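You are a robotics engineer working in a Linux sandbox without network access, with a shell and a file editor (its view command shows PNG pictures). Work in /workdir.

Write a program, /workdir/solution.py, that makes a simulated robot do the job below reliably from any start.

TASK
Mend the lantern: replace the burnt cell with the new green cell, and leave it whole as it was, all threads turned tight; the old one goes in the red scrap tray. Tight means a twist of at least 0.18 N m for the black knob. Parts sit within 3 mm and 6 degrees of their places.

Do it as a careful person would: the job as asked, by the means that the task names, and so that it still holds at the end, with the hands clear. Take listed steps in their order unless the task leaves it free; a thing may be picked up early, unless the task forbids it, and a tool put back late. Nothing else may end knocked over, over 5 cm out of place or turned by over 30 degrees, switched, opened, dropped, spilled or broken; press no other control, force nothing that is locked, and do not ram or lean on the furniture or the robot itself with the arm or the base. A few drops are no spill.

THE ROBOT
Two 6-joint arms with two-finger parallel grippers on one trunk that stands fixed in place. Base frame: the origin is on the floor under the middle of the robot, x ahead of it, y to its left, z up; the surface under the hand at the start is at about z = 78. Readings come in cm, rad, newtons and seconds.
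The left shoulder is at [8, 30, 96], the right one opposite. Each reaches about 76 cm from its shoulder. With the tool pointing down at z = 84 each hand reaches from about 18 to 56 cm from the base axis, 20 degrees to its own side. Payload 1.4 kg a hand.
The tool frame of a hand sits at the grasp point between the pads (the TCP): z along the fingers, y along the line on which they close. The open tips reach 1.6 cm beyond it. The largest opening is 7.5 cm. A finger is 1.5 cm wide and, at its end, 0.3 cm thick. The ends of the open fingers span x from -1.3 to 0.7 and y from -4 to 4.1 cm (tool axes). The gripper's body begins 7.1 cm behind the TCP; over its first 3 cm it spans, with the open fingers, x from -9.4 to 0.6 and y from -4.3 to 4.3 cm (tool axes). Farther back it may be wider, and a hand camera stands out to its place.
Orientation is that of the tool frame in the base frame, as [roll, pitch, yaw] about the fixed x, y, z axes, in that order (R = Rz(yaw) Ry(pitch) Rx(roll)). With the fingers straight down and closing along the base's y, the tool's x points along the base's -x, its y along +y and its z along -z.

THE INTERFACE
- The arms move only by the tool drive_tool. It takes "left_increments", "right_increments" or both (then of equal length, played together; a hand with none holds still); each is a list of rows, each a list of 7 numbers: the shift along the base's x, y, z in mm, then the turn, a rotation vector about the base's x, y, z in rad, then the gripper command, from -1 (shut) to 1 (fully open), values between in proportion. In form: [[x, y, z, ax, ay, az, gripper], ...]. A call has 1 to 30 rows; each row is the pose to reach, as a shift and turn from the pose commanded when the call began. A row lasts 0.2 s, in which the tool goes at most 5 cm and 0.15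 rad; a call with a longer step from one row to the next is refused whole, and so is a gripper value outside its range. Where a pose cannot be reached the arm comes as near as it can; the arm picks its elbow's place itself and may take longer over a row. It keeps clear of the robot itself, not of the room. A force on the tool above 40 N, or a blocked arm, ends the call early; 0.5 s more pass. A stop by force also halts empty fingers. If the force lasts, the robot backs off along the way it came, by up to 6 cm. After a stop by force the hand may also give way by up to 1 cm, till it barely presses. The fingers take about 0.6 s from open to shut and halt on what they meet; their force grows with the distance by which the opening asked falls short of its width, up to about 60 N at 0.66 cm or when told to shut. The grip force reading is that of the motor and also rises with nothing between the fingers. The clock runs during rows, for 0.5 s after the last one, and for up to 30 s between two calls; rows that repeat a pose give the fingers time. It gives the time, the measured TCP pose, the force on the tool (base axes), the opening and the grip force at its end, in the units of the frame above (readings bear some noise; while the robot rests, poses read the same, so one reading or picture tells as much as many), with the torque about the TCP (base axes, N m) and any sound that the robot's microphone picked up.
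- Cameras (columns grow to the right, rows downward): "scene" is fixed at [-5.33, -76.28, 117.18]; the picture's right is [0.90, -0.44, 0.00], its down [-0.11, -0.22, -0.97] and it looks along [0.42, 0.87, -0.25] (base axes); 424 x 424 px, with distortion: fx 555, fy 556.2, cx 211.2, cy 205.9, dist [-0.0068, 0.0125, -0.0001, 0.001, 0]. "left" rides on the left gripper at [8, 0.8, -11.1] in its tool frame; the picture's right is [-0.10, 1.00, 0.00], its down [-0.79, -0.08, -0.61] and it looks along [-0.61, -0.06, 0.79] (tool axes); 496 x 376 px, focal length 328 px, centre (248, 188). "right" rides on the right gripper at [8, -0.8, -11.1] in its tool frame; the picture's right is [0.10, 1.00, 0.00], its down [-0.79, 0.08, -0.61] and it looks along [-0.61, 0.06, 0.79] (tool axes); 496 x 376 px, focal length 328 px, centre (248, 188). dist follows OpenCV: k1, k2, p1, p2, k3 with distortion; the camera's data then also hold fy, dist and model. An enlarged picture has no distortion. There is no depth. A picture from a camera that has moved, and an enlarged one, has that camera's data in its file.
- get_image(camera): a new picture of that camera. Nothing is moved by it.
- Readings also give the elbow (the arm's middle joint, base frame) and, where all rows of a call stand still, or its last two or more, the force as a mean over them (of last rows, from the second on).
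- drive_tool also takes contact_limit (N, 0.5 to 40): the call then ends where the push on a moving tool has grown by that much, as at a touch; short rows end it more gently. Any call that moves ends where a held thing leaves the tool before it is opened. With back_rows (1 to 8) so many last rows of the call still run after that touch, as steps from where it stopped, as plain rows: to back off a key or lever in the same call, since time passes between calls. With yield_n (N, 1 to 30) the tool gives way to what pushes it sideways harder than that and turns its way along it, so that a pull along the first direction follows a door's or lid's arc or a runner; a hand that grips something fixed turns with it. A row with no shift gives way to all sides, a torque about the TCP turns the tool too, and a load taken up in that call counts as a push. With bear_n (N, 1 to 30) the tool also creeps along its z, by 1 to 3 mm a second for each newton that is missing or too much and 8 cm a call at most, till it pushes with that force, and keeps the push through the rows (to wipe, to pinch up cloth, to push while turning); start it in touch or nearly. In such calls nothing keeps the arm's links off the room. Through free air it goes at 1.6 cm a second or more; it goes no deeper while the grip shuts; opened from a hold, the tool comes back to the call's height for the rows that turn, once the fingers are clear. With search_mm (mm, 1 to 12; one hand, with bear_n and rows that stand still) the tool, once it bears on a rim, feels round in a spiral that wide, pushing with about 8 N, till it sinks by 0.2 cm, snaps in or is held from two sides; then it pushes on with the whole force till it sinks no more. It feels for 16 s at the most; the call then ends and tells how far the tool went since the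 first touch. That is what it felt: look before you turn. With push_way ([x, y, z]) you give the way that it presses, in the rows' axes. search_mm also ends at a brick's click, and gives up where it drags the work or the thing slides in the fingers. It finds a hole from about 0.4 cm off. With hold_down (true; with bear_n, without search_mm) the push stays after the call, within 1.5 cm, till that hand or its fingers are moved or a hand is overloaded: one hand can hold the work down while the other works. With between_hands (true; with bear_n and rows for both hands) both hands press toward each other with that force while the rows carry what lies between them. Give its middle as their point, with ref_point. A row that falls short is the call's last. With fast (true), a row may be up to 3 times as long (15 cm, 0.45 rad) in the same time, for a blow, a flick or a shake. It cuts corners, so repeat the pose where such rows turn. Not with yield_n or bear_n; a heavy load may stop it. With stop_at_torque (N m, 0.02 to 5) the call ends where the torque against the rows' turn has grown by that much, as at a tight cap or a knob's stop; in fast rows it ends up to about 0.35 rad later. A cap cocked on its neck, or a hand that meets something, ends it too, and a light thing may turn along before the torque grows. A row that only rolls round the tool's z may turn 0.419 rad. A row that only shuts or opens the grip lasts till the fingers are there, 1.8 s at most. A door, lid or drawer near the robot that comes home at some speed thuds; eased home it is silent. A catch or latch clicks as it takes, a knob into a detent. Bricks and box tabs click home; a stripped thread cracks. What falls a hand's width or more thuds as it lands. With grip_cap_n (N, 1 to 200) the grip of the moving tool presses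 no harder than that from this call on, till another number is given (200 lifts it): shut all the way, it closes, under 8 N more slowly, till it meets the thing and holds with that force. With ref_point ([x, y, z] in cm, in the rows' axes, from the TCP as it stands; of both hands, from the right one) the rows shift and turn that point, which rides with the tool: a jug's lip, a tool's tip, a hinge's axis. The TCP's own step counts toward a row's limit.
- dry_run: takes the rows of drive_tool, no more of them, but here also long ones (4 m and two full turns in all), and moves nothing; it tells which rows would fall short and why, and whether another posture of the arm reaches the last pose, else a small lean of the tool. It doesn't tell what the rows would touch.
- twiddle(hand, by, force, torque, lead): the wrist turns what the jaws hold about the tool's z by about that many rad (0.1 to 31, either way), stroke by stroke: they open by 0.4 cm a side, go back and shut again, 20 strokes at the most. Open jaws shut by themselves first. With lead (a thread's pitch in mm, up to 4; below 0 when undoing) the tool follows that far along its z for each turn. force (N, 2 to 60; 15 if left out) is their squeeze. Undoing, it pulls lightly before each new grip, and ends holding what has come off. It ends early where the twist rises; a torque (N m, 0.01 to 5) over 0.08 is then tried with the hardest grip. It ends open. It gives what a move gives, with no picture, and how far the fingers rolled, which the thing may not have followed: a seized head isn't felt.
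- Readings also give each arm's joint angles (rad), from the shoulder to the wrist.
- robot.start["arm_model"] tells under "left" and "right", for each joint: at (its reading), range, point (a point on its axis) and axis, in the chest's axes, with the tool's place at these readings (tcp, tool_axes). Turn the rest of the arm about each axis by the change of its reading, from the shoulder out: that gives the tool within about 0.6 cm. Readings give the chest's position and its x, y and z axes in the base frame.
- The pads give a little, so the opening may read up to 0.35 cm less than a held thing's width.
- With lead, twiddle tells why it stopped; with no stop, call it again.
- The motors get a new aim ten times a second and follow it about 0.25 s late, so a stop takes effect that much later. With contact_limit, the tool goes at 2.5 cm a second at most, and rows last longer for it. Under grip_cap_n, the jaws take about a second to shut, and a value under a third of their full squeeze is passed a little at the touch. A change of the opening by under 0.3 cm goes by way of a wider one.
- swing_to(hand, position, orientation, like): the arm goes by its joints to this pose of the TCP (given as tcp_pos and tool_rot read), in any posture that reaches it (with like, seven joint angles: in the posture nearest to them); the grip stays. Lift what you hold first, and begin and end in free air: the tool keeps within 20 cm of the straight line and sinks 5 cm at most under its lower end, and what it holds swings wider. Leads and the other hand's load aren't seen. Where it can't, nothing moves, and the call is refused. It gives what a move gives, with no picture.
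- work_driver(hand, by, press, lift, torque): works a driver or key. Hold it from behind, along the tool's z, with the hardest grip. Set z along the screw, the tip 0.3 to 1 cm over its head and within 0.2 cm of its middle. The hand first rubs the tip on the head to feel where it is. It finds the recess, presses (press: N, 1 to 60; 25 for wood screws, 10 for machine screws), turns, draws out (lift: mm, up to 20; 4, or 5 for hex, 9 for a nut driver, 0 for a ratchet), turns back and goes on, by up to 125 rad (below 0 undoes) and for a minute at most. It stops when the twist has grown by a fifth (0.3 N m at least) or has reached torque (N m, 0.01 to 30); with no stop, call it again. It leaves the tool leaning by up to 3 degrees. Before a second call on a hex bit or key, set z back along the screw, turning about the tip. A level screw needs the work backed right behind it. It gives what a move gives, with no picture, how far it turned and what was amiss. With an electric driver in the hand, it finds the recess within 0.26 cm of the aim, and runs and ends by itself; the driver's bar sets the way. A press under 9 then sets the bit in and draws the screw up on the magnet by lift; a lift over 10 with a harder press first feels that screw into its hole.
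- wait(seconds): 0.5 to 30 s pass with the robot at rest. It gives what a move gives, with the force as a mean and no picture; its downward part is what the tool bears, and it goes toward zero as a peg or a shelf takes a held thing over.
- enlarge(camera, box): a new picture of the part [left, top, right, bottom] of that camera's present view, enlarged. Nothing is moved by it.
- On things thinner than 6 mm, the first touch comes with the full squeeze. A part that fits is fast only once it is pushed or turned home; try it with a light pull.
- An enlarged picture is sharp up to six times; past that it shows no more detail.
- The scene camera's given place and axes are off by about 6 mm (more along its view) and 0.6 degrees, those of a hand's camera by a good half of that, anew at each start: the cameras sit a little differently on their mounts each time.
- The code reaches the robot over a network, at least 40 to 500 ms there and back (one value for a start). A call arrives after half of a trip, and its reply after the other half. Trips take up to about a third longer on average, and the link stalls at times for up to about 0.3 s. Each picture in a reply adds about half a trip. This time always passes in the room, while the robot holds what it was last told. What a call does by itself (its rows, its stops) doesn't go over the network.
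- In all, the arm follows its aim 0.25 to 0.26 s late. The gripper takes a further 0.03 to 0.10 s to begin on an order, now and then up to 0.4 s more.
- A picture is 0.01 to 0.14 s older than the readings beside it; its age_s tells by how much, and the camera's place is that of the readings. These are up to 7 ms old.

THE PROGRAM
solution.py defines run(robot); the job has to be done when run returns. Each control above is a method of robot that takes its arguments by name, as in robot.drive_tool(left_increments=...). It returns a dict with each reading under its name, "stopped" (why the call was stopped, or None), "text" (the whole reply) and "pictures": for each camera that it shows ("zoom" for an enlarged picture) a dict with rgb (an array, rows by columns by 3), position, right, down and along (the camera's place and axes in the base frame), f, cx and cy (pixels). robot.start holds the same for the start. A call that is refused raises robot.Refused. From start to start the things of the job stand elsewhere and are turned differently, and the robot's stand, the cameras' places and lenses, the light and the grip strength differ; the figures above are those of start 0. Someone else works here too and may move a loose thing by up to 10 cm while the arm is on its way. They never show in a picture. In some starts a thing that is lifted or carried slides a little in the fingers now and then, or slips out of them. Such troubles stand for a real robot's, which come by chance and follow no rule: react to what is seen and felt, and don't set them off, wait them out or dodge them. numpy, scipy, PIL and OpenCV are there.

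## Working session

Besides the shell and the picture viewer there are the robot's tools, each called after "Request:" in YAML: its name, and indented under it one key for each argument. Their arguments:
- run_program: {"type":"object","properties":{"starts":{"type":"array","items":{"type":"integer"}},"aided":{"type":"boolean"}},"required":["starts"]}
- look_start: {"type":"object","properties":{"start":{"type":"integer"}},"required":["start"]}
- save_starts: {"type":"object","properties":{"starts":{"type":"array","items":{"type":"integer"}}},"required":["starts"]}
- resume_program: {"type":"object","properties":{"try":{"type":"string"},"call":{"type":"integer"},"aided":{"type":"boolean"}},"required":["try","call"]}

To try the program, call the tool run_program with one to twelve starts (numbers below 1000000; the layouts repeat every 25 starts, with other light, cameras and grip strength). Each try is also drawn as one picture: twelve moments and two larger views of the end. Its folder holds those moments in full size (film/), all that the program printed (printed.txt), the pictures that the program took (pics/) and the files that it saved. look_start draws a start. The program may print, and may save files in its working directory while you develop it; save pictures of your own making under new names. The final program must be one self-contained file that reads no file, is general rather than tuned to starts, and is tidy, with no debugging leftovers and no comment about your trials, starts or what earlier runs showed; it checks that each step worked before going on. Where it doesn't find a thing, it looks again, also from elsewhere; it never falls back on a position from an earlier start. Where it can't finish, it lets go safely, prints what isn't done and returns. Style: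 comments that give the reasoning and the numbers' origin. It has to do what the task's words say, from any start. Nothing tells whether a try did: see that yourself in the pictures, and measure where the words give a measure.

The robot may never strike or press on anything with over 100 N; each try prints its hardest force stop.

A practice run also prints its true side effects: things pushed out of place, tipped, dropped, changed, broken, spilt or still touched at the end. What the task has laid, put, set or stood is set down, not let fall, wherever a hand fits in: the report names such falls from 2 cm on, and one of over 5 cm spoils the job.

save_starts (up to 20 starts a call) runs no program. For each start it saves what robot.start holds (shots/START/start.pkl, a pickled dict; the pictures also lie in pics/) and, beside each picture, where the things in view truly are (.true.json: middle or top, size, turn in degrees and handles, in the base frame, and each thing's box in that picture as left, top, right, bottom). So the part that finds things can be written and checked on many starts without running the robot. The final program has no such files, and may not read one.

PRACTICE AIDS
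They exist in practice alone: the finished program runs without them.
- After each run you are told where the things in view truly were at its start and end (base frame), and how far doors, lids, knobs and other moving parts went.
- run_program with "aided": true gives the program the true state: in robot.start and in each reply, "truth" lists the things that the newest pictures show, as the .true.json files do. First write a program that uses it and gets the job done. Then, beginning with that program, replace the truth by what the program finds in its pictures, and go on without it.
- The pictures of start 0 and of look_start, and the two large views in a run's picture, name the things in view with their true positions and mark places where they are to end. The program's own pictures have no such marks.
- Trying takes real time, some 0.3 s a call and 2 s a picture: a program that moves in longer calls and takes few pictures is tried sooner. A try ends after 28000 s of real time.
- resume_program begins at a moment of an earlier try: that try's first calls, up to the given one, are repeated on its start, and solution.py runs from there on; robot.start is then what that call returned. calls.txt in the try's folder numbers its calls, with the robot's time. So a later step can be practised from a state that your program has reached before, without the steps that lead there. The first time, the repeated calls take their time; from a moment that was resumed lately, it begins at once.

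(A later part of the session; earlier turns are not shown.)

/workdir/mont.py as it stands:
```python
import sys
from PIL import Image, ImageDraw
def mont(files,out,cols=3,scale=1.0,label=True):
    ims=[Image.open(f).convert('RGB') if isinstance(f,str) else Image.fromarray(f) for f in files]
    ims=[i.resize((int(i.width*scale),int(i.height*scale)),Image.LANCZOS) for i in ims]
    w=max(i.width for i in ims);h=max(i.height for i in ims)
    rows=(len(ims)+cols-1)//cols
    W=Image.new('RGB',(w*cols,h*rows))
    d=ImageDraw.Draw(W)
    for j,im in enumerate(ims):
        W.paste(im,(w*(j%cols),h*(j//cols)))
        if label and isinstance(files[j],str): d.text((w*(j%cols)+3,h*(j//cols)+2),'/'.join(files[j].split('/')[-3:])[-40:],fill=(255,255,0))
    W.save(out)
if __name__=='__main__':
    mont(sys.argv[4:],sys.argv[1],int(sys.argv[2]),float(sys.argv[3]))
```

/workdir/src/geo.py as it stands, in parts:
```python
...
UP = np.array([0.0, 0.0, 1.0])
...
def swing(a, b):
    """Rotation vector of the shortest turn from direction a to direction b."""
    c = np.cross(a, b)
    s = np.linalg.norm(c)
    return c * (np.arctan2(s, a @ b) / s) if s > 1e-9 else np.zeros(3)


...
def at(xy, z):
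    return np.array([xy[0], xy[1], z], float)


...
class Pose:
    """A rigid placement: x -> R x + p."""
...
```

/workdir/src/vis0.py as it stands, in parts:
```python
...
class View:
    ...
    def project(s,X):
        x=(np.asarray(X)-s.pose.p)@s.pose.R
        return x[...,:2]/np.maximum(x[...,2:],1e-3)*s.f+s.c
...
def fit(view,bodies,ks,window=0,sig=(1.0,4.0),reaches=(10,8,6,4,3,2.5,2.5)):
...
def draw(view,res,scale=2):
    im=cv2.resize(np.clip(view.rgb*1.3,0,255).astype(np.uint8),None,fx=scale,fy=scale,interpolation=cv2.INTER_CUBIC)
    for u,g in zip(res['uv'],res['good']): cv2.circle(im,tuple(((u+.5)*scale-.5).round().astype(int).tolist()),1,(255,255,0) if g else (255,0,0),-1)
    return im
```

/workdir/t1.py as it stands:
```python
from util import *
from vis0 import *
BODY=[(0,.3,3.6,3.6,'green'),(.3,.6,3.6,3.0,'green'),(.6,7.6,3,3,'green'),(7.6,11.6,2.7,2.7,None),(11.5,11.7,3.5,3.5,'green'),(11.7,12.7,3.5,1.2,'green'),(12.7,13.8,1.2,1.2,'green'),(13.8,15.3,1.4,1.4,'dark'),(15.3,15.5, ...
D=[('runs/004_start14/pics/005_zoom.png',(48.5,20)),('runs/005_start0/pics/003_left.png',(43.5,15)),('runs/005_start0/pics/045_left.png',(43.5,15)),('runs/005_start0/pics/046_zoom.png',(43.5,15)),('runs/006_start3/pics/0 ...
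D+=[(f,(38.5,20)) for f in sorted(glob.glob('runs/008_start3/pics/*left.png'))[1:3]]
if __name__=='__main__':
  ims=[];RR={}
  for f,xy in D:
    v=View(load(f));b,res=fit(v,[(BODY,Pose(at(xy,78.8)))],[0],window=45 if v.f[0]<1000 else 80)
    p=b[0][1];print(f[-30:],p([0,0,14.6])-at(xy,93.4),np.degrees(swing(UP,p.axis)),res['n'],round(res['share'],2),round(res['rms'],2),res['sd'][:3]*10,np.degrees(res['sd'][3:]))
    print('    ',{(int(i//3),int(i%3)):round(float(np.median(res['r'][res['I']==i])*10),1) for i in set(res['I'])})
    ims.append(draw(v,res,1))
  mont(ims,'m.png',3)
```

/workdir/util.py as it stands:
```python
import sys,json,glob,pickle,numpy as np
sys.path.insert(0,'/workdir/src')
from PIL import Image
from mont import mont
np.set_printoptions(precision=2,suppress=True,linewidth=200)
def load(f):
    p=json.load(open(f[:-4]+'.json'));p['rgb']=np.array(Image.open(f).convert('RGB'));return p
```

Request:
run_program:
  starts: [0,1,2,8]
  aided: true

```text
start 0: the program ran to its end; ended at 44 s after 39 calls; force stops 0; side effects: none; picture: runs/010_start0/film.png
truly, at the start (base frame, cm): green cell middle [31.6, -0.4, 82.0], turned 160.0 degrees; light tower middle [43.5, 15.0, 86.9], turned -90.0 degrees; lantern globe middle [43.5, 15.0, 88.5], turned -90.0 degrees; lantern hat middle [43.5, 15.0, 91.4], turned -90.0 degrees; black knob middle [43.5, 15.0, 93.4], turned -90.0 degrees; red scrap tray top [42.5, -13.5, 79.2], turned -90.0 degrees; lantern body middle [43.5, 15.0, 86.2], turned -90.0 degrees; grey rework board middle [42.5, 15.0, 79.5], turned -90.0 degrees; battery lead middle [42.5, -45.6, 79.0], turned to -0.0 degrees (shut 0.0, open 110.0); battery lead middle [43.4, -45.8, 79.1], turned to 0.0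 degrees (shut 0.0, open 110.0); red scrap tray middle [42.5, -13.5, 80.5], turned -90.0 degrees; battery lead middle [41.9, -46.1, 78.9], turned to 0.0 degrees (shut 0.0, open 110.0); battery lead middle [43.8, -46.6, 79.3], turned to 0.0 degrees (shut 0.0, open 110.0); driver board middle [41.2, -48.2, 78.6], turned to -0.0 degrees (shut 0.0, open 170.0); battery middle [43.7, -50.4, 79.3], turned 174.0 degrees; battery middle [50.1, -48.0, 79.3], turned 3.0 degrees
truly, at the end (base frame, cm): green cell middle [31.6, -0.4, 82.0], turned 160.0 degrees; light tower middle [43.5, 15.0, 86.9], turned -90.0 degrees; lantern globe middle [43.5, 15.0, 88.5], turned -90.0 degrees; lantern hat middle [43.5, 15.0, 91.4], turned -90.0 degrees; black knob middle [43.5, 15.0, 93.4], turned -90.0 degrees; red scrap tray top [42.5, -13.5, 79.2], turned -90.0 degrees; battery lead middle [42.5, -45.6, 79.0], turned to -0.0 degrees (shut 0.0, open 110.0); battery lead middle [43.4, -45.8, 79.1], turned to 0.0 degrees (shut 0.0, open 110.0); red scrap tray middle [42.5, -13.5, 80.5], turned -90.0 degrees; battery lead middle [41.9, -46.1, 78.9], turned to 0.0 degrees (shut 0.0, open 110.0); battery lead middle [43.8, -46.6, 79.3], turned to 0.0 degrees (shut 0.0, open 110.0); lantern body middle [43.5, 15.0, 86.2], turned -90.0 degrees; driver board middle [41.2, -48.2, 78.6], turned to -0.0 degrees (shut 0.0, open 170.0); grey rework board middle [42.5, 15.0, 79.5], turned -90.0 degrees; battery middle [43.7, -50.4, 79.3], turned 174.0 degrees; battery middle [50.1, -48.0, 79.3], turned 3.0 degrees
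truly, parts that move: battery lead turns from 0 (shut) to 110 (open) degrees: -0 at the start, -0 to -0 on the way, -0 at the end; battery lead turns from 0 (shut) to 110 (open) degrees: 0 at the start, 0 to 0 on the way, 0 at the end; battery lead turns from 0 (shut) to 110 (open) degrees: 0 at the start, 0 to 0 on the way, 0 at the end; battery lead turns from 0 (shut) to 110 (open) degrees: 0 at the start, 0 to 0 on the way, 0 at the end; driver board turns from 0 (shut) to 170 (open) degrees: -0 at the start, -0 to -0 on the way, -0 at the end; driver board turns from 0 (shut) to 170 (open) degrees: -0 at the start, -0 to -0 on the way, -0 at the end; driver board turns from 0 (shut) to 170 (open) degrees: 0 at the start, 0 to 0 on the way, 0 at the end; driver board turns from 0 (shut) to 170 (open) degrees: -0 at the start, -0 to -0 on the way, -0 at the end
10.] F [-4.6, 2.9, -2.4] [-0.01, 0.0, -0.07] gap 7.49 0.0  
 t 9.8 at [38.49 22.57 98.05] err [-0.09 -0.11  0.03] [ 0.  -0.2  0.1] e [-10.  23. -23.  15. -10. -17.] F [-5.7, 1.3, -1.6] [0.02, -0.04, 0.05] gap 7.49 0.2  
 t 12.3 at [44.   24.02 97.96] err [ 0.92 -0.09 -0.06] [-0.6 -2.3  0.2] e [ -5.  25. -27.  58.  -8. -15.] F [-7.3, 1.5, -2.4] [-0.07, -0.26, 0.06] gap 7.49 0.0  
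 t 14.6 at [49.65 22.58 98.33] err [ 2.68 -0.86  0.31] [-1.7 -6.5 -0.2] e [  3.  22. -19. 125.   8. -14.] F [-8.5, 2.5, -5.3] [-0.17, -0.51, 0.03] gap 7.49 0.0  
 t 17.3 at [42.6  27.35 93.81] err [-0.02  0.05 -0.44] [ 0.5  0.3 -0.1] e [ -8. -22.   6.  -2. -17.   9.] F [5.8, -0.9, 1.1] [0.06, 0.04, -0.05] gap 7.49 0.0  
 t 19.9 at [35.92 26.11 92.25] err [-0.    0.06  0.25] [ 0.2 -0.4  0. ] e [ -8. -12.  10.  -8.   6.   9.] F [3.4, -0.2, 1.0] [-0.03, 0.06, -0.05] gap 7.49 0.0  
 t 22.5 at [31.13 21.01 90.93] err [0.08 0.08 0.11] [ 0.   0.2 -0.1] e [ 10. -18.  17. -15.  15.  16.] F [3.6, 0.4, 1.4] [0.01, 0.08, -0.04] gap 7.49 0.0  
 t 24.5 at [30.83 21.1  95.03] err [-0.05 -0.02 -0.29] [0.3 0.5 0. ] e [  6.  15. -24.  16.  11.  11.] F [-4.0, 1.5, -2.6] [-0.05, -0.04, -0.04] gap 7.49 0.2  
 t 27.1 at [30.17 13.89 92.01] err [ 0.03 -0.07  0.01] [-0.1 -0.1 -0.2] e [  5.  17. -23.  -9.  13.  16.] F [-2.2, 3.1, -0.9] [0.02, 0.11, -0.05] gap 7.49 0.0  
 t 29.7 at [33.36  8.33 94.34] err [0.07 0.25 0.09] [-0.1  0.2  0.4] e [  1.  19. -22.  11. -10.  17.] F [-3.6, 3.6, -2.0] [0.03, -0.03, -0.03] gap 7.49 0.1  
 t 32.2 at [39.86  6.74 98.26] err [ 1.24 -0.55  0.24] [-1.3 -2.9  0.4] e [ -7.  18. -13.  59. -16.  10.] F [-4.6, 1.7, -2.3] [-0.08, -0.27, -0.01] gap 7.49 0.1  
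 t 34.5 at [35.53 10.39 97.68] err [-0.29  0.31 -0.34] [ 0.8  1.1 -0.1] e [ -5. -23.   8.  34.   9. -10.] F [4.8, -2.8, 0.9] [-0.07, -0.08, 0.01] gap 7.49 0.0  
 t 37.0 at [34.44 14.37 98.07] err [ 0.05 -0.21  0.05] [-0.2 -0.1  0.1] e [ -9. -23.  15. -10. -13. -16.] F [4.8, -2.5, 2.8] [0.09, 0.0, 0.07] gap 7.49 0.0  
 t 39.5 at [35.43 19.33 98.03] err [0.03 0.14 0.01] [ 0.4 -0.1 -0.1] e [ -8. -24.  15. -12.   5. -13.] F [5.3, -2.7, 2.5] [-0.02, 0.05, 0.06] gap 7.49 0.1  
 t 41.5 at [ 27.65  22.7  101.83] err [-0.79  0.21  0.18] [0.1 1.3 0. ] e [ -6. -14.  13.   7.  -8. -14.] F [2.6, -1.8, 1.9] [0.05, -0.03, 0.08] gap 7.49 0.1  
 t 43.4 at [30.93 21.18 95.39] err [0.05 0.06 0.07] [ 0.2 -0.1  0.3] e [  6. -17.  17. -13.   2.   8.] F [3.4, -0.5, 1.2] [0.01, 0.04, -0.03] gap 7.49 0.1  
real 1797978318.9045103 1797978396.2016597

start 1: the program ran to its end; ended at 61 s after 39 calls; force stops 0; side effects: none; picture: runs/010_start1/film.png
truly, at the start (base frame, cm): green cell middle [36.0, 28.6, 82.0], turned 102.0 degrees; light tower middle [43.5, 25.0, 86.9], turned -90.0 degrees; lantern globe middle [43.5, 25.0, 88.5], turned -90.0 degrees; lantern hat middle [43.5, 25.0, 91.4], turned -90.0 degrees; black knob middle [43.5, 25.0, 93.4], turned -90.0 degrees; red scrap tray top [42.5, -3.5, 79.2], turned -90.0 degrees; battery lead middle [42.5, -35.6, 79.0], turned to -0.0 degrees (shut 0.0, open 110.0); battery lead middle [41.9, -36.1, 78.9], turned to 0.0 degrees (shut 0.0, open 110.0); battery lead middle [43.4, -35.8, 79.1], turned to 0.0 degrees (shut 0.0, open 110.0); driver board middle [41.2, -38.2, 78.6], turned to -0.0 degrees (shut 0.0, open 170.0); battery middle [33.8, -38.0, 79.3], turned -4.0 degrees; battery middle [43.7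, -40.4, 79.3], turned 174.0 degrees; driver board middle [35.9, -40.0, 78.6], turned to -0.0 degrees (shut 0.0, open 170.0); battery lead middle [35.6, -42.1, 78.9], turned to 0.0 degrees (shut 0.0, open 110.0); lantern body middle [43.5, 25.0, 86.2], turned -90.0 degrees; battery middle [50.1, -38.0, 79.3], turned 3.0 degrees
truly, at the end (base frame, cm): green cell middle [36.0, 28.6, 82.0], turned 102.0 degrees; light tower middle [43.5, 25.0, 86.9], turned -90.0 degrees; lantern globe middle [43.5, 25.0, 88.5], turned -90.0 degrees; lantern hat middle [43.5, 25.0, 91.4], turned -90.0 degrees; black knob middle [43.5, 25.0, 93.4], turned -90.0 degrees; red scrap tray top [42.5, -3.5, 79.2], turned -90.0 degrees; battery lead middle [42.5, -35.6, 79.0], turned to -0.0 degrees (shut 0.0, open 110.0); battery lead middle [41.9, -36.1, 78.9], turned to 0.0 degrees (shut 0.0, open 110.0); battery lead middle [43.4, -35.8, 79.1], turned to 0.0 degrees (shut 0.0, open 110.0); driver board middle [41.2, -38.2, 78.6], turned to -0.0 degrees (shut 0.0, open 170.0); battery middle [33.8, -38.0, 79.3], turned -4.0 degrees; battery middle [43.7, -40.4, 79.3], turned 174.0 degrees; driver board middle [35.9, -40.0, 78.6], turned to -0.0 degrees (shut 0.0, open 170.0); battery lead middle [35.6, -42.1, 78.9], turned to 0.0 degrees (shut 0.0, open 110.0); battery middle [50.1, -38.0, 79.3], turned 3.0 degrees; driver board middle [47.7, -40.2, 78.6], turned to 0.0 degrees (shut 0.0, open 170.0)
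truly, parts that move: battery lead turns from 0 (shut) to 110 (open) degrees: -0 at the start, -0 to -0 on the way, -0 at the end; battery lead turns from 0 (shut) to 110 (open) degrees: 0 at the start, 0 to 0 on the way, 0 at the end; battery lead turns from 0 (shut) to 110 (open) degrees: 0 at the start, 0 to 0 on the way, 0 at the end; driver board turns from 0 (shut) to 170 (open) degrees: -0 at the start, -0 to -0 on the way, -0 at the end; driver board turns from 0 (shut) to 170 (open) degrees: -0 at the start, -0 to -0 on the way, -0 at the end; battery lead turns from 0 (shut) to 110 (open) degrees: 0 at the start, 0 to 0 on the way, 0 at the end; driver board turns from 0 (shut) to 170 (open) degrees: 0 at the start, 0 to 0 on the way, 0 at the end
3.  15.   9.   9.] F [-4.4, 1.2, -3.2] [-0.09, -0.08, -0.01] gap 7.49 0.1  
 t 12.9 at [36.76 31.15 97.97] err [-0.08 -0.09 -0.05] [0.1 0.2 0.1] e [ -9.  19. -25.  14. -10. -12.] F [-5.3, -0.9, -3.0] [0.04, -0.02, 0.09] gap 7.49 0.1  
 t 16.3 at [40.93 33.78 98.13] err [0.08 0.05 0.11] [-0.   0.1 -0.1] e [ -6.  14. -13.   6.  -8.  -7.] F [-5.6, -0.5, -2.8] [0.05, -0.09, 0.03] gap 7.49 0.0  
 t 19.5 at [44.79 34.1  98.19] err [-0.    0.07  0.17] [-0.  -0.3  0.2] e [ -5.  20. -16.  10.  -8. -10.] F [-5.4, -0.3, -2.0] [0.04, -0.04, 0.01] gap 7.49 0.0  
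 t 23.0 at [39.64 36.8  94.12] err [ 0.02  0.09 -0.13] [ 0.4  0.4 -0.1] e [ -8. -21.  14. -14. -17.  10.] F [4.0, 1.4, 0.9] [0.06, 0.07, -0.04] gap 7.49 0.0  
 t 26.4 at [33.45 33.87 92.06] err [0.01 0.01 0.06] [ 0.  -0.1  0. ] e [ -8. -18.  14. -15. -15.  10.] F [3.9, 1.4, 1.4] [0.05, 0.08, -0.01] gap 7.49 0.1  
 t 30.4 at [30.01 27.74 91.02] err [0.03 0.05 0.2 ] [ 0.1 -0.3 -0.2] e [  9. -12.  17. -19.  11.  15.] F [2.4, 1.0, 2.0] [-0.03, 0.06, -0.02] gap 7.49 0.1  
 t 33.9 at [29.85 27.77 95.01] err [ 0.08 -0.07 -0.31] [0.1 0.4 0.3] e [  5.   7. -19.  17.   7.   6.] F [-3.3, 0.4, -2.2] [-0.03, -0.02, 0.03] gap 7.49 0.2  
 t 37.3 at [30.94 20.58 92.14] err [ 0.14 -0.14  0.14] [-0.5 -0.1 -0.3] e [ 10.  12. -14. -14.  18.  15.] F [-1.8, 3.2, -1.8] [0.0, 0.12, -0.07] gap 7.49 0.1  
 t 40.7 at [35.19 15.73 94.27] err [-0.11 -0.06  0.02] [-0.4  0.2  0.4] e [ -7.  14. -20.  12.  -8.   6.] F [-4.8, 2.6, -1.9] [0.05, -0.02, -0.04] gap 7.49 0.1  
 t 44.2 at [40.7  16.38 98.23] err [0.04 0.05 0.21] [ 0.1 -0.2 -0.1] e [ -7.  15. -13.   8. -12.  10.] F [-6.7, 1.6, -2.8] [0.04, -0.05, -0.03] gap 7.49 0.1  
 t 47.4 at [37.29 18.31 97.66] err [ 0.03 -0.03 -0.36] [0.1 0.4 0.1] e [ -8. -21.  10.  -9. -11. -12.] F [4.8, -1.6, 2.1] [0.02, 0.06, 0.06] gap 7.49 0.0  
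 t 50.9 at [34.82 22.28 97.98] err [ 0.05 -0.07 -0.04] [-0.1 -0.   0.1] e [ -9. -20.  12.  -9. -10. -14.] F [5.7, -1.9, 2.8] [0.03, 0.04, 0.02] gap 7.49 0.1  
 t 54.3 at [34.53 27.1  97.97] err [-0.09  0.03 -0.05] [-0.1  0.  -0.1] e [ -7. -16.   6.  -6. -10. -10.] F [5.9, -0.2, 2.0] [0.04, 0.02, 0.03] gap 7.49 0.0  
 t 57.1 at [ 27.3   28.61 101.88] err [0.23 0.05 0.23] [-0.3 -0.7 -0. ] e [ -2. -16.  16.  12.  -6.  -5.] F [3.2, -0.8, 2.2] [0.03, -0.04, 0.06] gap 7.49 0.0  
 t 59.9 at [29.59 27.91 95.29] err [-0.18  0.07 -0.03] [0.2 0.3 0.2] e [  8. -14.  11. -14.  11.   7.] F [3.0, 0.9, 1.8] [0.02, 0.08, 0.01] gap 7.49 0.0  
real 1797978318.6109061 1797978411.6630054

start 2: the program ran to its end; ended at 57 s after 39 calls; force stops 0; side effects: none; picture: runs/010_start2/film.png
truly, at the start (base frame, cm): green cell middle [45.7, 10.3, 82.0], turned 165.0 degrees; light tower middle [48.5, 20.0, 86.9], turned -90.0 degrees; lantern globe middle [48.5, 20.0, 88.5], turned -90.0 degrees; lantern hat middle [48.5, 20.0, 91.4], turned -90.0 degrees; black knob middle [48.5, 20.0, 93.4], turned -90.0 degrees; red scrap tray top [47.5, -8.5, 79.2], turned -90.0 degrees; lantern body middle [48.5, 20.0, 86.2], turned -90.0 degrees; battery middle [38.8, -43.0, 79.3], turned -4.0 degrees; battery lead middle [47.5, -40.6, 79.0], turned to -0.0 degrees (shut 0.0, open 110.0); battery lead middle [46.9, -41.1, 78.9], turned to 0.0 degrees (shut 0.0, open 110.0); grey rework board middle [47.5, 20.0, 79.5], turned -90.0 degrees; battery lead middle [48.8, -41.6, 79.3], turned to 0.0 degrees (shut 0.0, open 110.0); driver board middle [46.2, -43.2, 78.6], turned to -0.0 degrees (shut 0.0, open 170.0); driver board middle [40.9, -45.0, 78.6], turned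 to -0.0 degrees (shut 0.0, open 170.0); battery middle [48.7, -45.4, 79.3], turned 174.0 degrees; battery middle [55.1, -43.0, 79.3], turned 3.0 degrees
truly, at the end (base frame, cm): green cell middle [45.7, 10.3, 82.0], turned 165.0 degrees; light tower middle [48.5, 20.0, 86.9], turned -90.0 degrees; lantern globe middle [48.5, 20.0, 88.5], turned -90.0 degrees; lantern hat middle [48.5, 20.0, 91.4], turned -90.0 degrees; black knob middle [48.5, 20.0, 93.4], turned -90.0 degrees; red scrap tray top [47.5, -8.5, 79.2], turned -90.0 degrees; battery middle [38.8, -43.0, 79.3], turned -4.0 degrees; battery lead middle [47.5, -40.6, 79.0], turned to -0.0 degrees (shut 0.0, open 110.0); battery lead middle [46.9, -41.1, 78.9], turned to 0.0 degrees (shut 0.0, open 110.0); battery lead middle [48.8, -41.6, 79.3], turned to 0.0 degrees (shut 0.0, open 110.0); driver board middle [46.2, -43.2, 78.6], turned to -0.0 degrees (shut 0.0, open 170.0); driver board middle [40.9, -45.0, 78.6], turned to -0.0 degrees (shut 0.0, open 170.0); battery middle [48.7, -45.4, 79.3], turned 174.0 degrees; lantern body middle [48.5, 20.0, 86.2], turned -90.0 degrees; grey rework board middle [47.5, 20.0, 79.5], turned -90.0 degrees; battery middle [55.1, -43.0, 79.3], turned 3.0 degrees
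truly, parts that move: battery lead turns from 0 (shut) to 110 (open) degrees: -0 at the start, -0 to -0 on the way, -0 at the end; battery lead turns from 0 (shut) to 110 (open) degrees: 0 at the start, 0 to 0 on the way, 0 at the end; battery lead turns from 0 (shut) to 110 (open) degrees: 0 at the start, 0 to 0 on the way, 0 at the end; driver board turns from 0 (shut) to 170 (open) degrees: -0 at the start, -0 to -0 on the way, -0 at the end; driver board turns from 0 (shut) to 170 (open) degrees: -0 at the start, -0 to -0 on the way, -0 at the end; driver board turns from 0 (shut) to 170 (open) degrees: 0 at the start, 0 to 0 on the way, 0 at the end; battery lead turns from 0 (shut) to 110 (open) degrees: -0 at the start, -0 to -0 on the way, -0 at the end
1.   7. -13.] F [-5.4, -0.3, -1.9] [-0.05, 0.0, 0.02] gap 7.52 0.1  
unreachable [48.35 28.86 97.99] 0.3428067816445209
unreachable [49.13 28.86 98.  ] 0.9139105854068394
unreachable [49.9  28.86 98.01] 1.5482067778305328
unreachable [50.36 28.86 98.02] 1.9682704804009348
unreachable [50.6  28.86 98.02] 2.1920061796596793
unreachable [50.67 28.86 98.02] 2.2688735320165323
 t 18.4 at [52.35 28.64 98.16] err [ 1.68 -0.22  0.14] [-0.5 -4.4  0.1] e [ -6.  26. -32.  21.  -7. -14.] F [-6.6, 0.5, -2.6] [-0.01, -0.05, 0.02] gap 7.52 0.1  
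 t 21.6 at [45.68 32.07 93.81] err [-0.12  0.04 -0.44] [ 0.5  0.5 -0.2] e [ -8. -24.  13. -13. -15.  13.] F [6.6, 0.6, 0.2] [0.05, 0.05, -0.02] gap 7.52 0.1  
 t 24.8 at [39.16 29.73 91.9 ] err [-0.2  -0.07 -0.1 ] [ 0.2 -0.1 -0.2] e [  4. -16.   4. -10.   5.  15.] F [5.0, 1.9, 0.8] [-0.02, 0.02, -0.06] gap 7.52 0.0  
 t 28.5 at [35.43 23.9  91.03] err [ 0.12 -0.11  0.21] [-0.3 -0.2 -0.3] e [  9. -17.  14. -14.  16.  17.] F [3.8, 0.8, 1.7] [0.02, 0.08, -0.06] gap 7.52 0.1  
 t 31.7 at [35.22 24.31 95.23] err [ 0.11  0.13 -0.09] [ 0.6  0.1 -0.5] e [  8.  16. -22.  16.   6.  -3.] F [-4.8, 0.7, -3.0] [-0.07, -0.03, 0.07] gap 7.52 0.1  
 t 34.9 at [35.46 16.78 92.1 ] err [ 0.02 -0.21  0.1 ] [-0.3  0.3 -0.2] e [  7.  13. -13. -21.  15.  14.] F [-2.8, 3.7, -0.5] [0.01, 0.1, -0.09] gap 7.52 0.1  
 t 38.1 at [39.29 11.51 94.6 ] err [-0.14 -0.13  0.35] [-0.2 -0.1 -0. ] e [  3.  20. -17.   7. -10.  12.] F [-4.1, 4.3, -1.8] [-0.01, -0.03, -0.03] gap 7.52 0.1  
 t 41.5 at [44.89 11.75 98.09] err [0.07 0.1  0.07] [ 0.2 -0.3  0.1] e [ -6.  21. -19.  11. -14.  13.] F [-6.5, 2.1, -3.7] [0.01, -0.08, -0.06] gap 7.52 0.1  
 t 44.5 at [41.92 13.73 97.67] err [ 0.28 -0.26 -0.35] [-0.2  0.2  0.4] e [ -8. -33.  22. -15.  -9. -14.] F [5.3, -2.6, 1.4] [0.05, 0.0, 0.06] gap 7.52 0.0  
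 t 47.7 at [39.68 18.45 98.01] err [ 0.13  0.23 -0.01] [ 0.2 -0.2  0.2] e [ -2. -27.  18. -13.   9. -11.] F [5.4, -2.1, 2.7] [-0.02, 0.05, 0.03] gap 7.52 0.0  
 t 51.0 at [39.86 22.82 97.98] err [-0.   -0.12 -0.04] [-0.1 -0.2 -0.1] e [ -7. -25.  14.  -9.  -9. -11.] F [5.8, -2.3, 2.9] [0.05, 0.06, 0.07] gap 7.52 0.0  
 t 53.6 at [ 32.46  25.13 101.84] err [-0.04 -0.03  0.19] [-0.1 -0.4 -0.3] e [ -7. -20.  16. -11.  -8.  -8.] F [3.5, -1.3, 2.9] [0.05, 0.01, 0.03] gap 7.52 0.1  
 t 56.2 at [35.08 24.26 95.46] err [-0.03  0.08  0.14] [-0.1  0.3  0.4] e [  9. -23.  24. -21.  -6.  10.] F [4.7, 0.0, 1.4] [0.07, 0.06, -0.02] gap 7.52 0.0  
real 1797978318.3684494 1797978407.6218865

start 8: the program ran to its end; ended at 53 s after 39 calls; force stops 0; side effects: none; picture: runs/010_start8/film.png
truly, at the start (base frame, cm): green cell middle [38.1, 2.2, 82.0], turned 16.0 degrees; light tower middle [43.5, 20.0, 86.9], turned -90.0 degrees; lantern globe middle [43.5, 20.0, 88.5], turned -90.0 degrees; lantern hat middle [43.5, 20.0, 91.4], turned -90.0 degrees; black knob middle [43.5, 20.0, 93.4], turned -90.0 degrees; red scrap tray top [42.5, -8.5, 79.2], turned -90.0 degrees; lantern body middle [43.5, 20.0, 86.2], turned -90.0 degrees; battery lead middle [42.5, -40.6, 79.0], turned to -0.0 degrees (shut 0.0, open 110.0); grey rework board middle [42.5, 20.0, 79.5], turned -90.0 degrees; battery lead middle [43.4, -40.8, 79.1], turned to 0.0 degrees (shut 0.0, open 110.0); battery lead middle [41.9, -41.1, 78.9], turned to 0.0 degrees (shut 0.0, open 110.0); battery lead middle [43.8, -41.6, 79.3], turned to 0.0 degrees (shut 0.0, open 110.0); driver board middle [41.2, -43.2, 78.6], turned to -0.0 degrees (shut 0.0, open 170.0); battery middle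 [43.7, -45.4, 79.3], turned 174.0 degrees; driver board middle [35.9, -45.0, 78.6], turned to -0.0 degrees (shut 0.0, open 170.0); battery middle [50.1, -43.0, 79.3], turned 3.0 degrees
truly, at the end (base frame, cm): green cell middle [38.1, 2.2, 82.0], turned 16.0 degrees; light tower middle [43.5, 20.0, 86.9], turned -90.0 degrees; lantern globe middle [43.5, 20.0, 88.5], turned -90.0 degrees; lantern hat middle [43.5, 20.0, 91.4], turned -90.0 degrees; black knob middle [43.5, 20.0, 93.4], turned -90.0 degrees; red scrap tray top [42.5, -8.5, 79.2], turned -90.0 degrees; battery lead middle [42.5, -40.6, 79.0], turned to -0.0 degrees (shut 0.0, open 110.0); battery lead middle [43.4, -40.8, 79.1], turned to 0.0 degrees (shut 0.0, open 110.0); battery lead middle [41.9, -41.1, 78.9], turned to 0.0 degrees (shut 0.0, open 110.0); battery lead middle [43.8, -41.6, 79.3], turned to 0.0 degrees (shut 0.0, open 110.0); driver board middle [41.2, -43.2, 78.6], turned to -0.0 degrees (shut 0.0, open 170.0); battery middle [43.7, -45.4, 79.3], turned 174.0 degrees; driver board middle [35.9, -45.0, 78.6], turned to -0.0 degrees (shut 0.0, open 170.0); battery middle [50.1, -43.0, 79.3], turned 3.0 degrees; lantern body middle [43.5, 20.0, 86.2], turned -90.0 degrees; driver board middle [47.7, -45.2, 78.6], turned to 0.0 degrees (shut 0.0, open 170.0)
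truly, parts that move: battery lead turns from 0 (shut) to 110 (open) degrees: -0 at the start, -0 to -0 on the way, -0 at the end; battery lead turns from 0 (shut) to 110 (open) degrees: 0 at the start, 0 to 0 on the way, 0 at the end; battery lead turns from 0 (shut) to 110 (open) degrees: 0 at the start, 0 to 0 on the way, 0 at the end; battery lead turns from 0 (shut) to 110 (open) degrees: 0 at the start, 0 to 0 on the way, 0 at the end; driver board turns from 0 (shut) to 170 (open) degrees: -0 at the start, -0 to -0 on the way, -0 at the end; driver board turns from 0 (shut) to 170 (open) degrees: -0 at the start, -0 to -0 on the way, -0 at the end; driver board turns from 0 (shut) to 170 (open) degrees: 0 at the start, 0 to 0 on the way, 0 at the end
5. -17.  14.  12.   8.] F [-4.5, 1.8, -2.8] [-0.01, -0.06, -0.07] gap 7.5 0.0  
 t 11.4 at [37.56 27.06 98.1 ] err [-0.13  0.02  0.08] [0.  0.1 0.4] e [ -4.  20. -19.  12.  -4. -12.] F [-5.2, 0.8, -3.3] [-0.02, -0.05, -0.01] gap 7.5 0.1  
 t 14.4 at [41.92 28.99 98.02] err [-0.07 -0.01 -0.  ] [ 0.2  0.1 -0.1] e [ -6.  19. -19.  10.  -7. -10.] F [-6.1, 0.1, -2.7] [0.02, -0.03, 0.07] gap 7.5 0.0  
 t 17.2 at [45.88 28.79 98.2 ] err [-0.05 -0.    0.18] [ 0.2 -0.1  0.3] e [ -7.  21. -16.   7.  -7. -17.] F [-6.5, 0.7, -3.0] [0.0, -0.03, 0.02] gap 7.5 0.0  
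 t 20.2 at [41.34 32.28 93.99] err [ 0.19  0.17 -0.26] [ 0.5  0.3 -0.1] e [ -6. -27.  18. -15. -13.  11.] F [5.5, 1.3, 1.2] [0.03, 0.03, -0.03] gap 7.5 0.1  
 t 23.2 at [34.57 30.13 92.12] err [-0.08  0.06  0.12] [ 0.2 -0.3  0.1] e [ -5. -13.  11. -14. -14.  10.] F [4.1, 0.6, 1.3] [0.05, 0.09, 0.0] gap 7.5 0.0  
 t 26.7 at [30.46 24.3  90.88] err [ 0.03 -0.1   0.06] [ 0.1 -0.  -0.2] e [  3. -17.  15. -16.  12.  11.] F [3.2, 0.4, 1.7] [0.03, 0.05, -0.1] gap 7.5 0.1  
 t 29.5 at [30.43 24.78 95.09] err [ 0.19  0.21 -0.23] [ 0.3  0.2 -0.1] e [  2.   9. -17.  14.  12.  -4.] F [-3.6, 0.8, -2.7] [-0.1, -0.04, 0.02] gap 7.5 0.1  
 t 32.5 at [30.37 17.37 91.96] err [ 0.01 -0.   -0.04] [ 0.1  0.1 -0.1] e [  4.   9. -15. -15.  12.  13.] F [-2.2, 3.4, -0.6] [-0.02, 0.11, -0.09] gap 7.5 0.0  
 t 35.6 at [34.05 11.99 94.34] err [-0.14  0.08  0.09] [-0.3 -0.2  0.2] e [  1.  22. -28.  18. -11.   9.] F [-3.0, 3.9, -2.3] [-0.01, -0.06, -0.08] gap 7.5 0.0  
 t 38.6 at [39.46 11.5  98.19] err [-0.12 -0.26  0.17] [-0.1 -0.2 -0.2] e [ -8.  22. -23.  16. -12.   7.] F [-6.2, 2.3, -2.4] [0.05, -0.08, -0.02] gap 7.5 0.2  
 t 41.4 at [36.54 14.06 97.81] err [ 0.08 -0.13 -0.21] [0.1 0.3 0.1] e [ -8. -26.  18. -15. -11. -11.] F [5.1, -2.9, 2.4] [0.05, 0.04, 0.07] gap 7.5 0.1  
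 t 44.5 at [34.53 18.42 97.88] err [ 0.03 -0.07 -0.14] [-0.1 -0.1  0.1] e [ -8. -23.  11.  -7. -11. -14.] F [5.6, -0.9, 1.4] [0.06, 0.04, 0.02] gap 7.5 0.1  
 t 47.5 at [34.85 23.24 98.02] err [-0.1   0.05 -0.  ] [0.1 0.4 0. ] e [ -7. -25.  14.   9. -11. -12.] F [4.3, -2.2, 0.7] [0.01, -0.06, 0.03] gap 7.5 0.0  
 t 49.9 at [ 27.1   25.72 101.75] err [-0.56  0.09  0.1 ] [-0.   0.6 -0.1] e [ -6. -14.   8.  -5.  -8. -10.] F [4.3, -2.4, 2.4] [0.02, 0.02, 0.03] gap 7.5 0.1  
 t 52.3 at [30.25 24.61 95.62] err [0.01 0.04 0.3 ] [-0.   0.  -0.2] e [  6. -16.  21. -22.  -7.  13.] F [3.7, 0.5, 2.4] [0.07, 0.04, 0.01] gap 7.5 0.0  
real 1797978315.1288228 1797978399.6280925
```

```bash
cd /workdir; ls -d runs/* | tail -4; grep -h real runs/01*/printed.txt
```

```text
runs/010_start0
runs/010_start1
runs/010_start2
runs/010_start8
real 1797978318.9045103 1797978396.2016597
real 1797978318.6109061 1797978411.6630054
real 1797978318.3684494 1797978407.6218865
real 1797978315.1288228 1797978399.6280925
```

```bash
cd /workdir; cat > t3.py <<'E'
from util import *
from vis0 import *
from arm1 import Kin
from t1 import BODY
BODY=[(0,.3,3.6,3.6,'green'),(.3,.6,3.6,3.0,'green'),(.6,7.6,3,3,'green'),(7.6,11.6,2.7,2.7,None),(11.57,11.75,3.5,3.5,'green'),(11.75,12.7,3.5,1.2,'green'),(12.7,13.8,1.2,1.2,'green'),(13.8,15.2,1.4,1.4,'dark'),(15.2,15.5,1.4,.3,'dark')]
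def tool(s,h): return Pose(s[h+'_tcp_pos'],Rotation.from_euler('xyz',s[h+'_tool_rot']).as_matrix())
def mask(v,T,gap):
    for sg in(-1,1):
        g=gap/2
        P=[(x,sg*y,z) for x,y,z in[(.6,g-.3,1.9),(-1,g-.3,1.9),(.6,g+.7,1.9),(.9,g-.3,-6),(.9,g+3.4,-6),(-9,g-.3,-6)]]
        cv2.fillConvexPoly(v.hidden,cv2.convexHull(v.project(T(P)).round().astype(np.int32)),1)
    P=[(x,y,-6) for x in(.9,-9.4) for y in(-7,7)]
    cv2.fillConvexPoly(v.hidden,cv2.convexHull(v.project(T(P)).round().astype(np.int32)),1)
if __name__=='__main__':
  ALL={}
  for st in(0,1,2,8):
    D=pickle.load(open(f'runs/010_start{st}/cal.pkl','rb'));L=D['L'];ims=[];rows=[];prev=None
    for o in D['out']:
        v=View(o['pic']);T=tool(o['r'],'left');mask(v,T,7.5)
        p0=Pose(at(L,78.8))
        if prev is not None and v.f[0]>400: p0=prev
        best=None
        for k in range(2):
            b,res=fit(v,[(BODY,p0)],[0],window=(70 if v.f[0]<400 else 10) if k==0 else 20,sig=(2,8),reaches=(14,12,10,8,6,4,3,2.5,2.5));p0=b[0][1]
        prev=p0
        rows.append(dict(o,pose=p0,res=res,view=v,T=T))
        if st in(0,2):print(st,o['key'],int(v.f[0]),p0([0,0,14.6])-at(L,93.4),np.degrees(swing(UP,p0.axis))[:2],res['n'],round(res['share'],2),round(res['rms'],2))
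        ims.append(draw(v,res,1))
    ALL[st]=(D['start'],L,rows)
    if st==0:mont(ims,'m.png',5,.7)
  pickle.dump(ALL,open('all010.pkl','wb'))
E
time python3 t3.py
```

```text
0 (0, 20, 30) 328 [-0.22 -2.1   3.21] [-1.38 -7.26] 337 0.71 0.43
0 (0, 20, 30) 705 [-0.29 -2.09  3.17] [-1.15 -7.12] 264 0.8 0.49
0 (0, 0, 28) 328 [-0.17 -2.05  1.14] [-1.68 -7.3 ] 373 0.95 0.47
0 (0, 0, 28) 705 [-0.21 -2.02  1.27] [-1.63 -7.05] 318 0.84 0.58
0 (-30, 0, 28) 328 [-0.17 -1.42  0.91] [-1.3  -7.42] 407 0.99 0.41
0 (-60, 0, 28) 328 [-0.19 -1.01  0.61] [-1.14 -7.65] 390 0.97 0.42
0 (-85, 0, 28) 328 [-0.17 -1.1   0.27] [-0.97 -7.69] 321 0.93 0.45
0 (-60, 20, 28) 328 [-0.55 -0.45  0.75] [ 1.26 -8.39] 352 0.87 0.39
0 (-30, 30, 28) 328 [-0.68 -0.77  2.26] [ 2.17 -7.67] 309 0.73 0.4
0 (-30, 30, 28) 705 [-0.85 -0.45  2.31] [ 1.44 -7.99] 277 0.74 0.54
0 (0, 35, 28) 328 [-0.88 -1.92  4.06] [-0.48 -6.68] 228 0.73 0.43
0 (0, 35, 28) 705 [-1.43 -1.56  3.95] [-1.96 -8.89] 169 0.85 0.42
0 (0, 20, 30) 328 [-0.17 -2.03  3.03] [-1.12 -7.14] 328 0.71 0.4
0 (30, 30, 28) 328 [-0.88 -2.75  3.17] [-4.33 -6.11] 196 0.89 0.45
0 (60, 20, 28) 328 [-0.39 -2.96  1.45] [-4.67 -6.38] 309 0.86 0.54
0 (85, 0, 28) 328 [ 0.47 -2.3   0.84] [-3.77 -6.86] 406 0.99 0.43
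0 (60, 0, 28) 328 [ 0.29 -2.25  1.09] [-3.31 -6.82] 303 0.96 0.45
0 (30, 0, 28) 328 [ 0.21 -2.23  1.29] [-2.73 -7.11] 353 0.92 0.43
0 (0, 0, 28) 328 [-0.03 -1.81  1.38] [-1.66 -7.32] 368 0.94 0.47
0 (0, 10, 36) 328 [ 0.58 -1.94  2.84] [-1.66 -7.58] 367 0.85 0.41
0 (0, 20, 30) 328 [-0.21 -2.02  3.18] [-1.29 -7.36] 335 0.73 0.44
2 (0, 20, 30) 328 [ 0.34 -0.17 -0.08] [0.26 1.48] 392 0.82 0.43
2 (0, 20, 30) 705 [-0.   -0.06  0.1 ] [0.11 1.08] 357 0.78 0.56
2 (0, 0, 28) 328 [-0.    0.02  0.09] [0.06 0.69] 394 0.88 0.5
2 (0, 0, 28) 705 [-0.18  0.06  0.23] [0.04 0.7 ] 395 0.74 0.53
2 (-30, 0, 28) 328 [-0.02  0.26  0.2 ] [-0.12  0.66] 403 0.92 0.51
2 (-60, 0, 28) 328 [0.02 0.35 0.16] [0.12 0.61] 405 0.92 0.45
2 (-85, 0, 28) 328 [0.1  0.21 0.11] [0.15 0.44] 359 0.95 0.46
2 (-60, 20, 28) 328 [0.16 0.15 0.35] [0.29 0.62] 396 0.72 0.41
2 (-30, 30, 28) 328 [ 0.32 -0.31  0.09] [1.07 1.36] 339 0.77 0.46
2 (-30, 30, 28) 705 [ 0.03 -0.01  0.19] [0.26 0.59] 286 0.77 0.55
2 (0, 35, 28) 328 [ 0.6  -0.18 -0.01] [0.63 2.31] 316 0.8 0.54
2 (0, 35, 28) 705 [ 0.19 -0.04  0.1 ] [0.21 0.99] 254 0.8 0.54
2 (0, 20, 30) 328 [ 0.3  -0.08 -0.05] [0.36 1.41] 393 0.83 0.42
2 (30, 30, 28) 328 [0.42 0.08 0.05] [-0.29  1.8 ] 345 0.79 0.44
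2 (60, 20, 28) 328 [0.14 0.18 0.12] [-0.82  1.28] 394 0.85 0.45
2 (85, 0, 28) 328 [-0.04  0.14  0.16] [-0.22  0.78] 402 0.99 0.46
2 (60, 0, 28) 328 [-0.01  0.19  0.22] [-0.21  0.58] 397 0.94 0.46
2 (30, 0, 28) 328 [0.04 0.28 0.13] [-0.05  0.55] 394 0.92 0.49
2 (0, 0, 28) 328 [-0.    0.24  0.2 ] [-0.17  0.47] 396 0.89 0.5
2 (0, 10, 36) 328 [ 0.07  0.14 -0.06] [-0.07  0.43] 386 0.8 0.41
2 (0, 20, 30) 328 [ 0.34 -0.15  0.01] [0.16 1.32] 391 0.82 0.43
real	0m15.127s
user	0m13.601s
sys	0m1.645s
```

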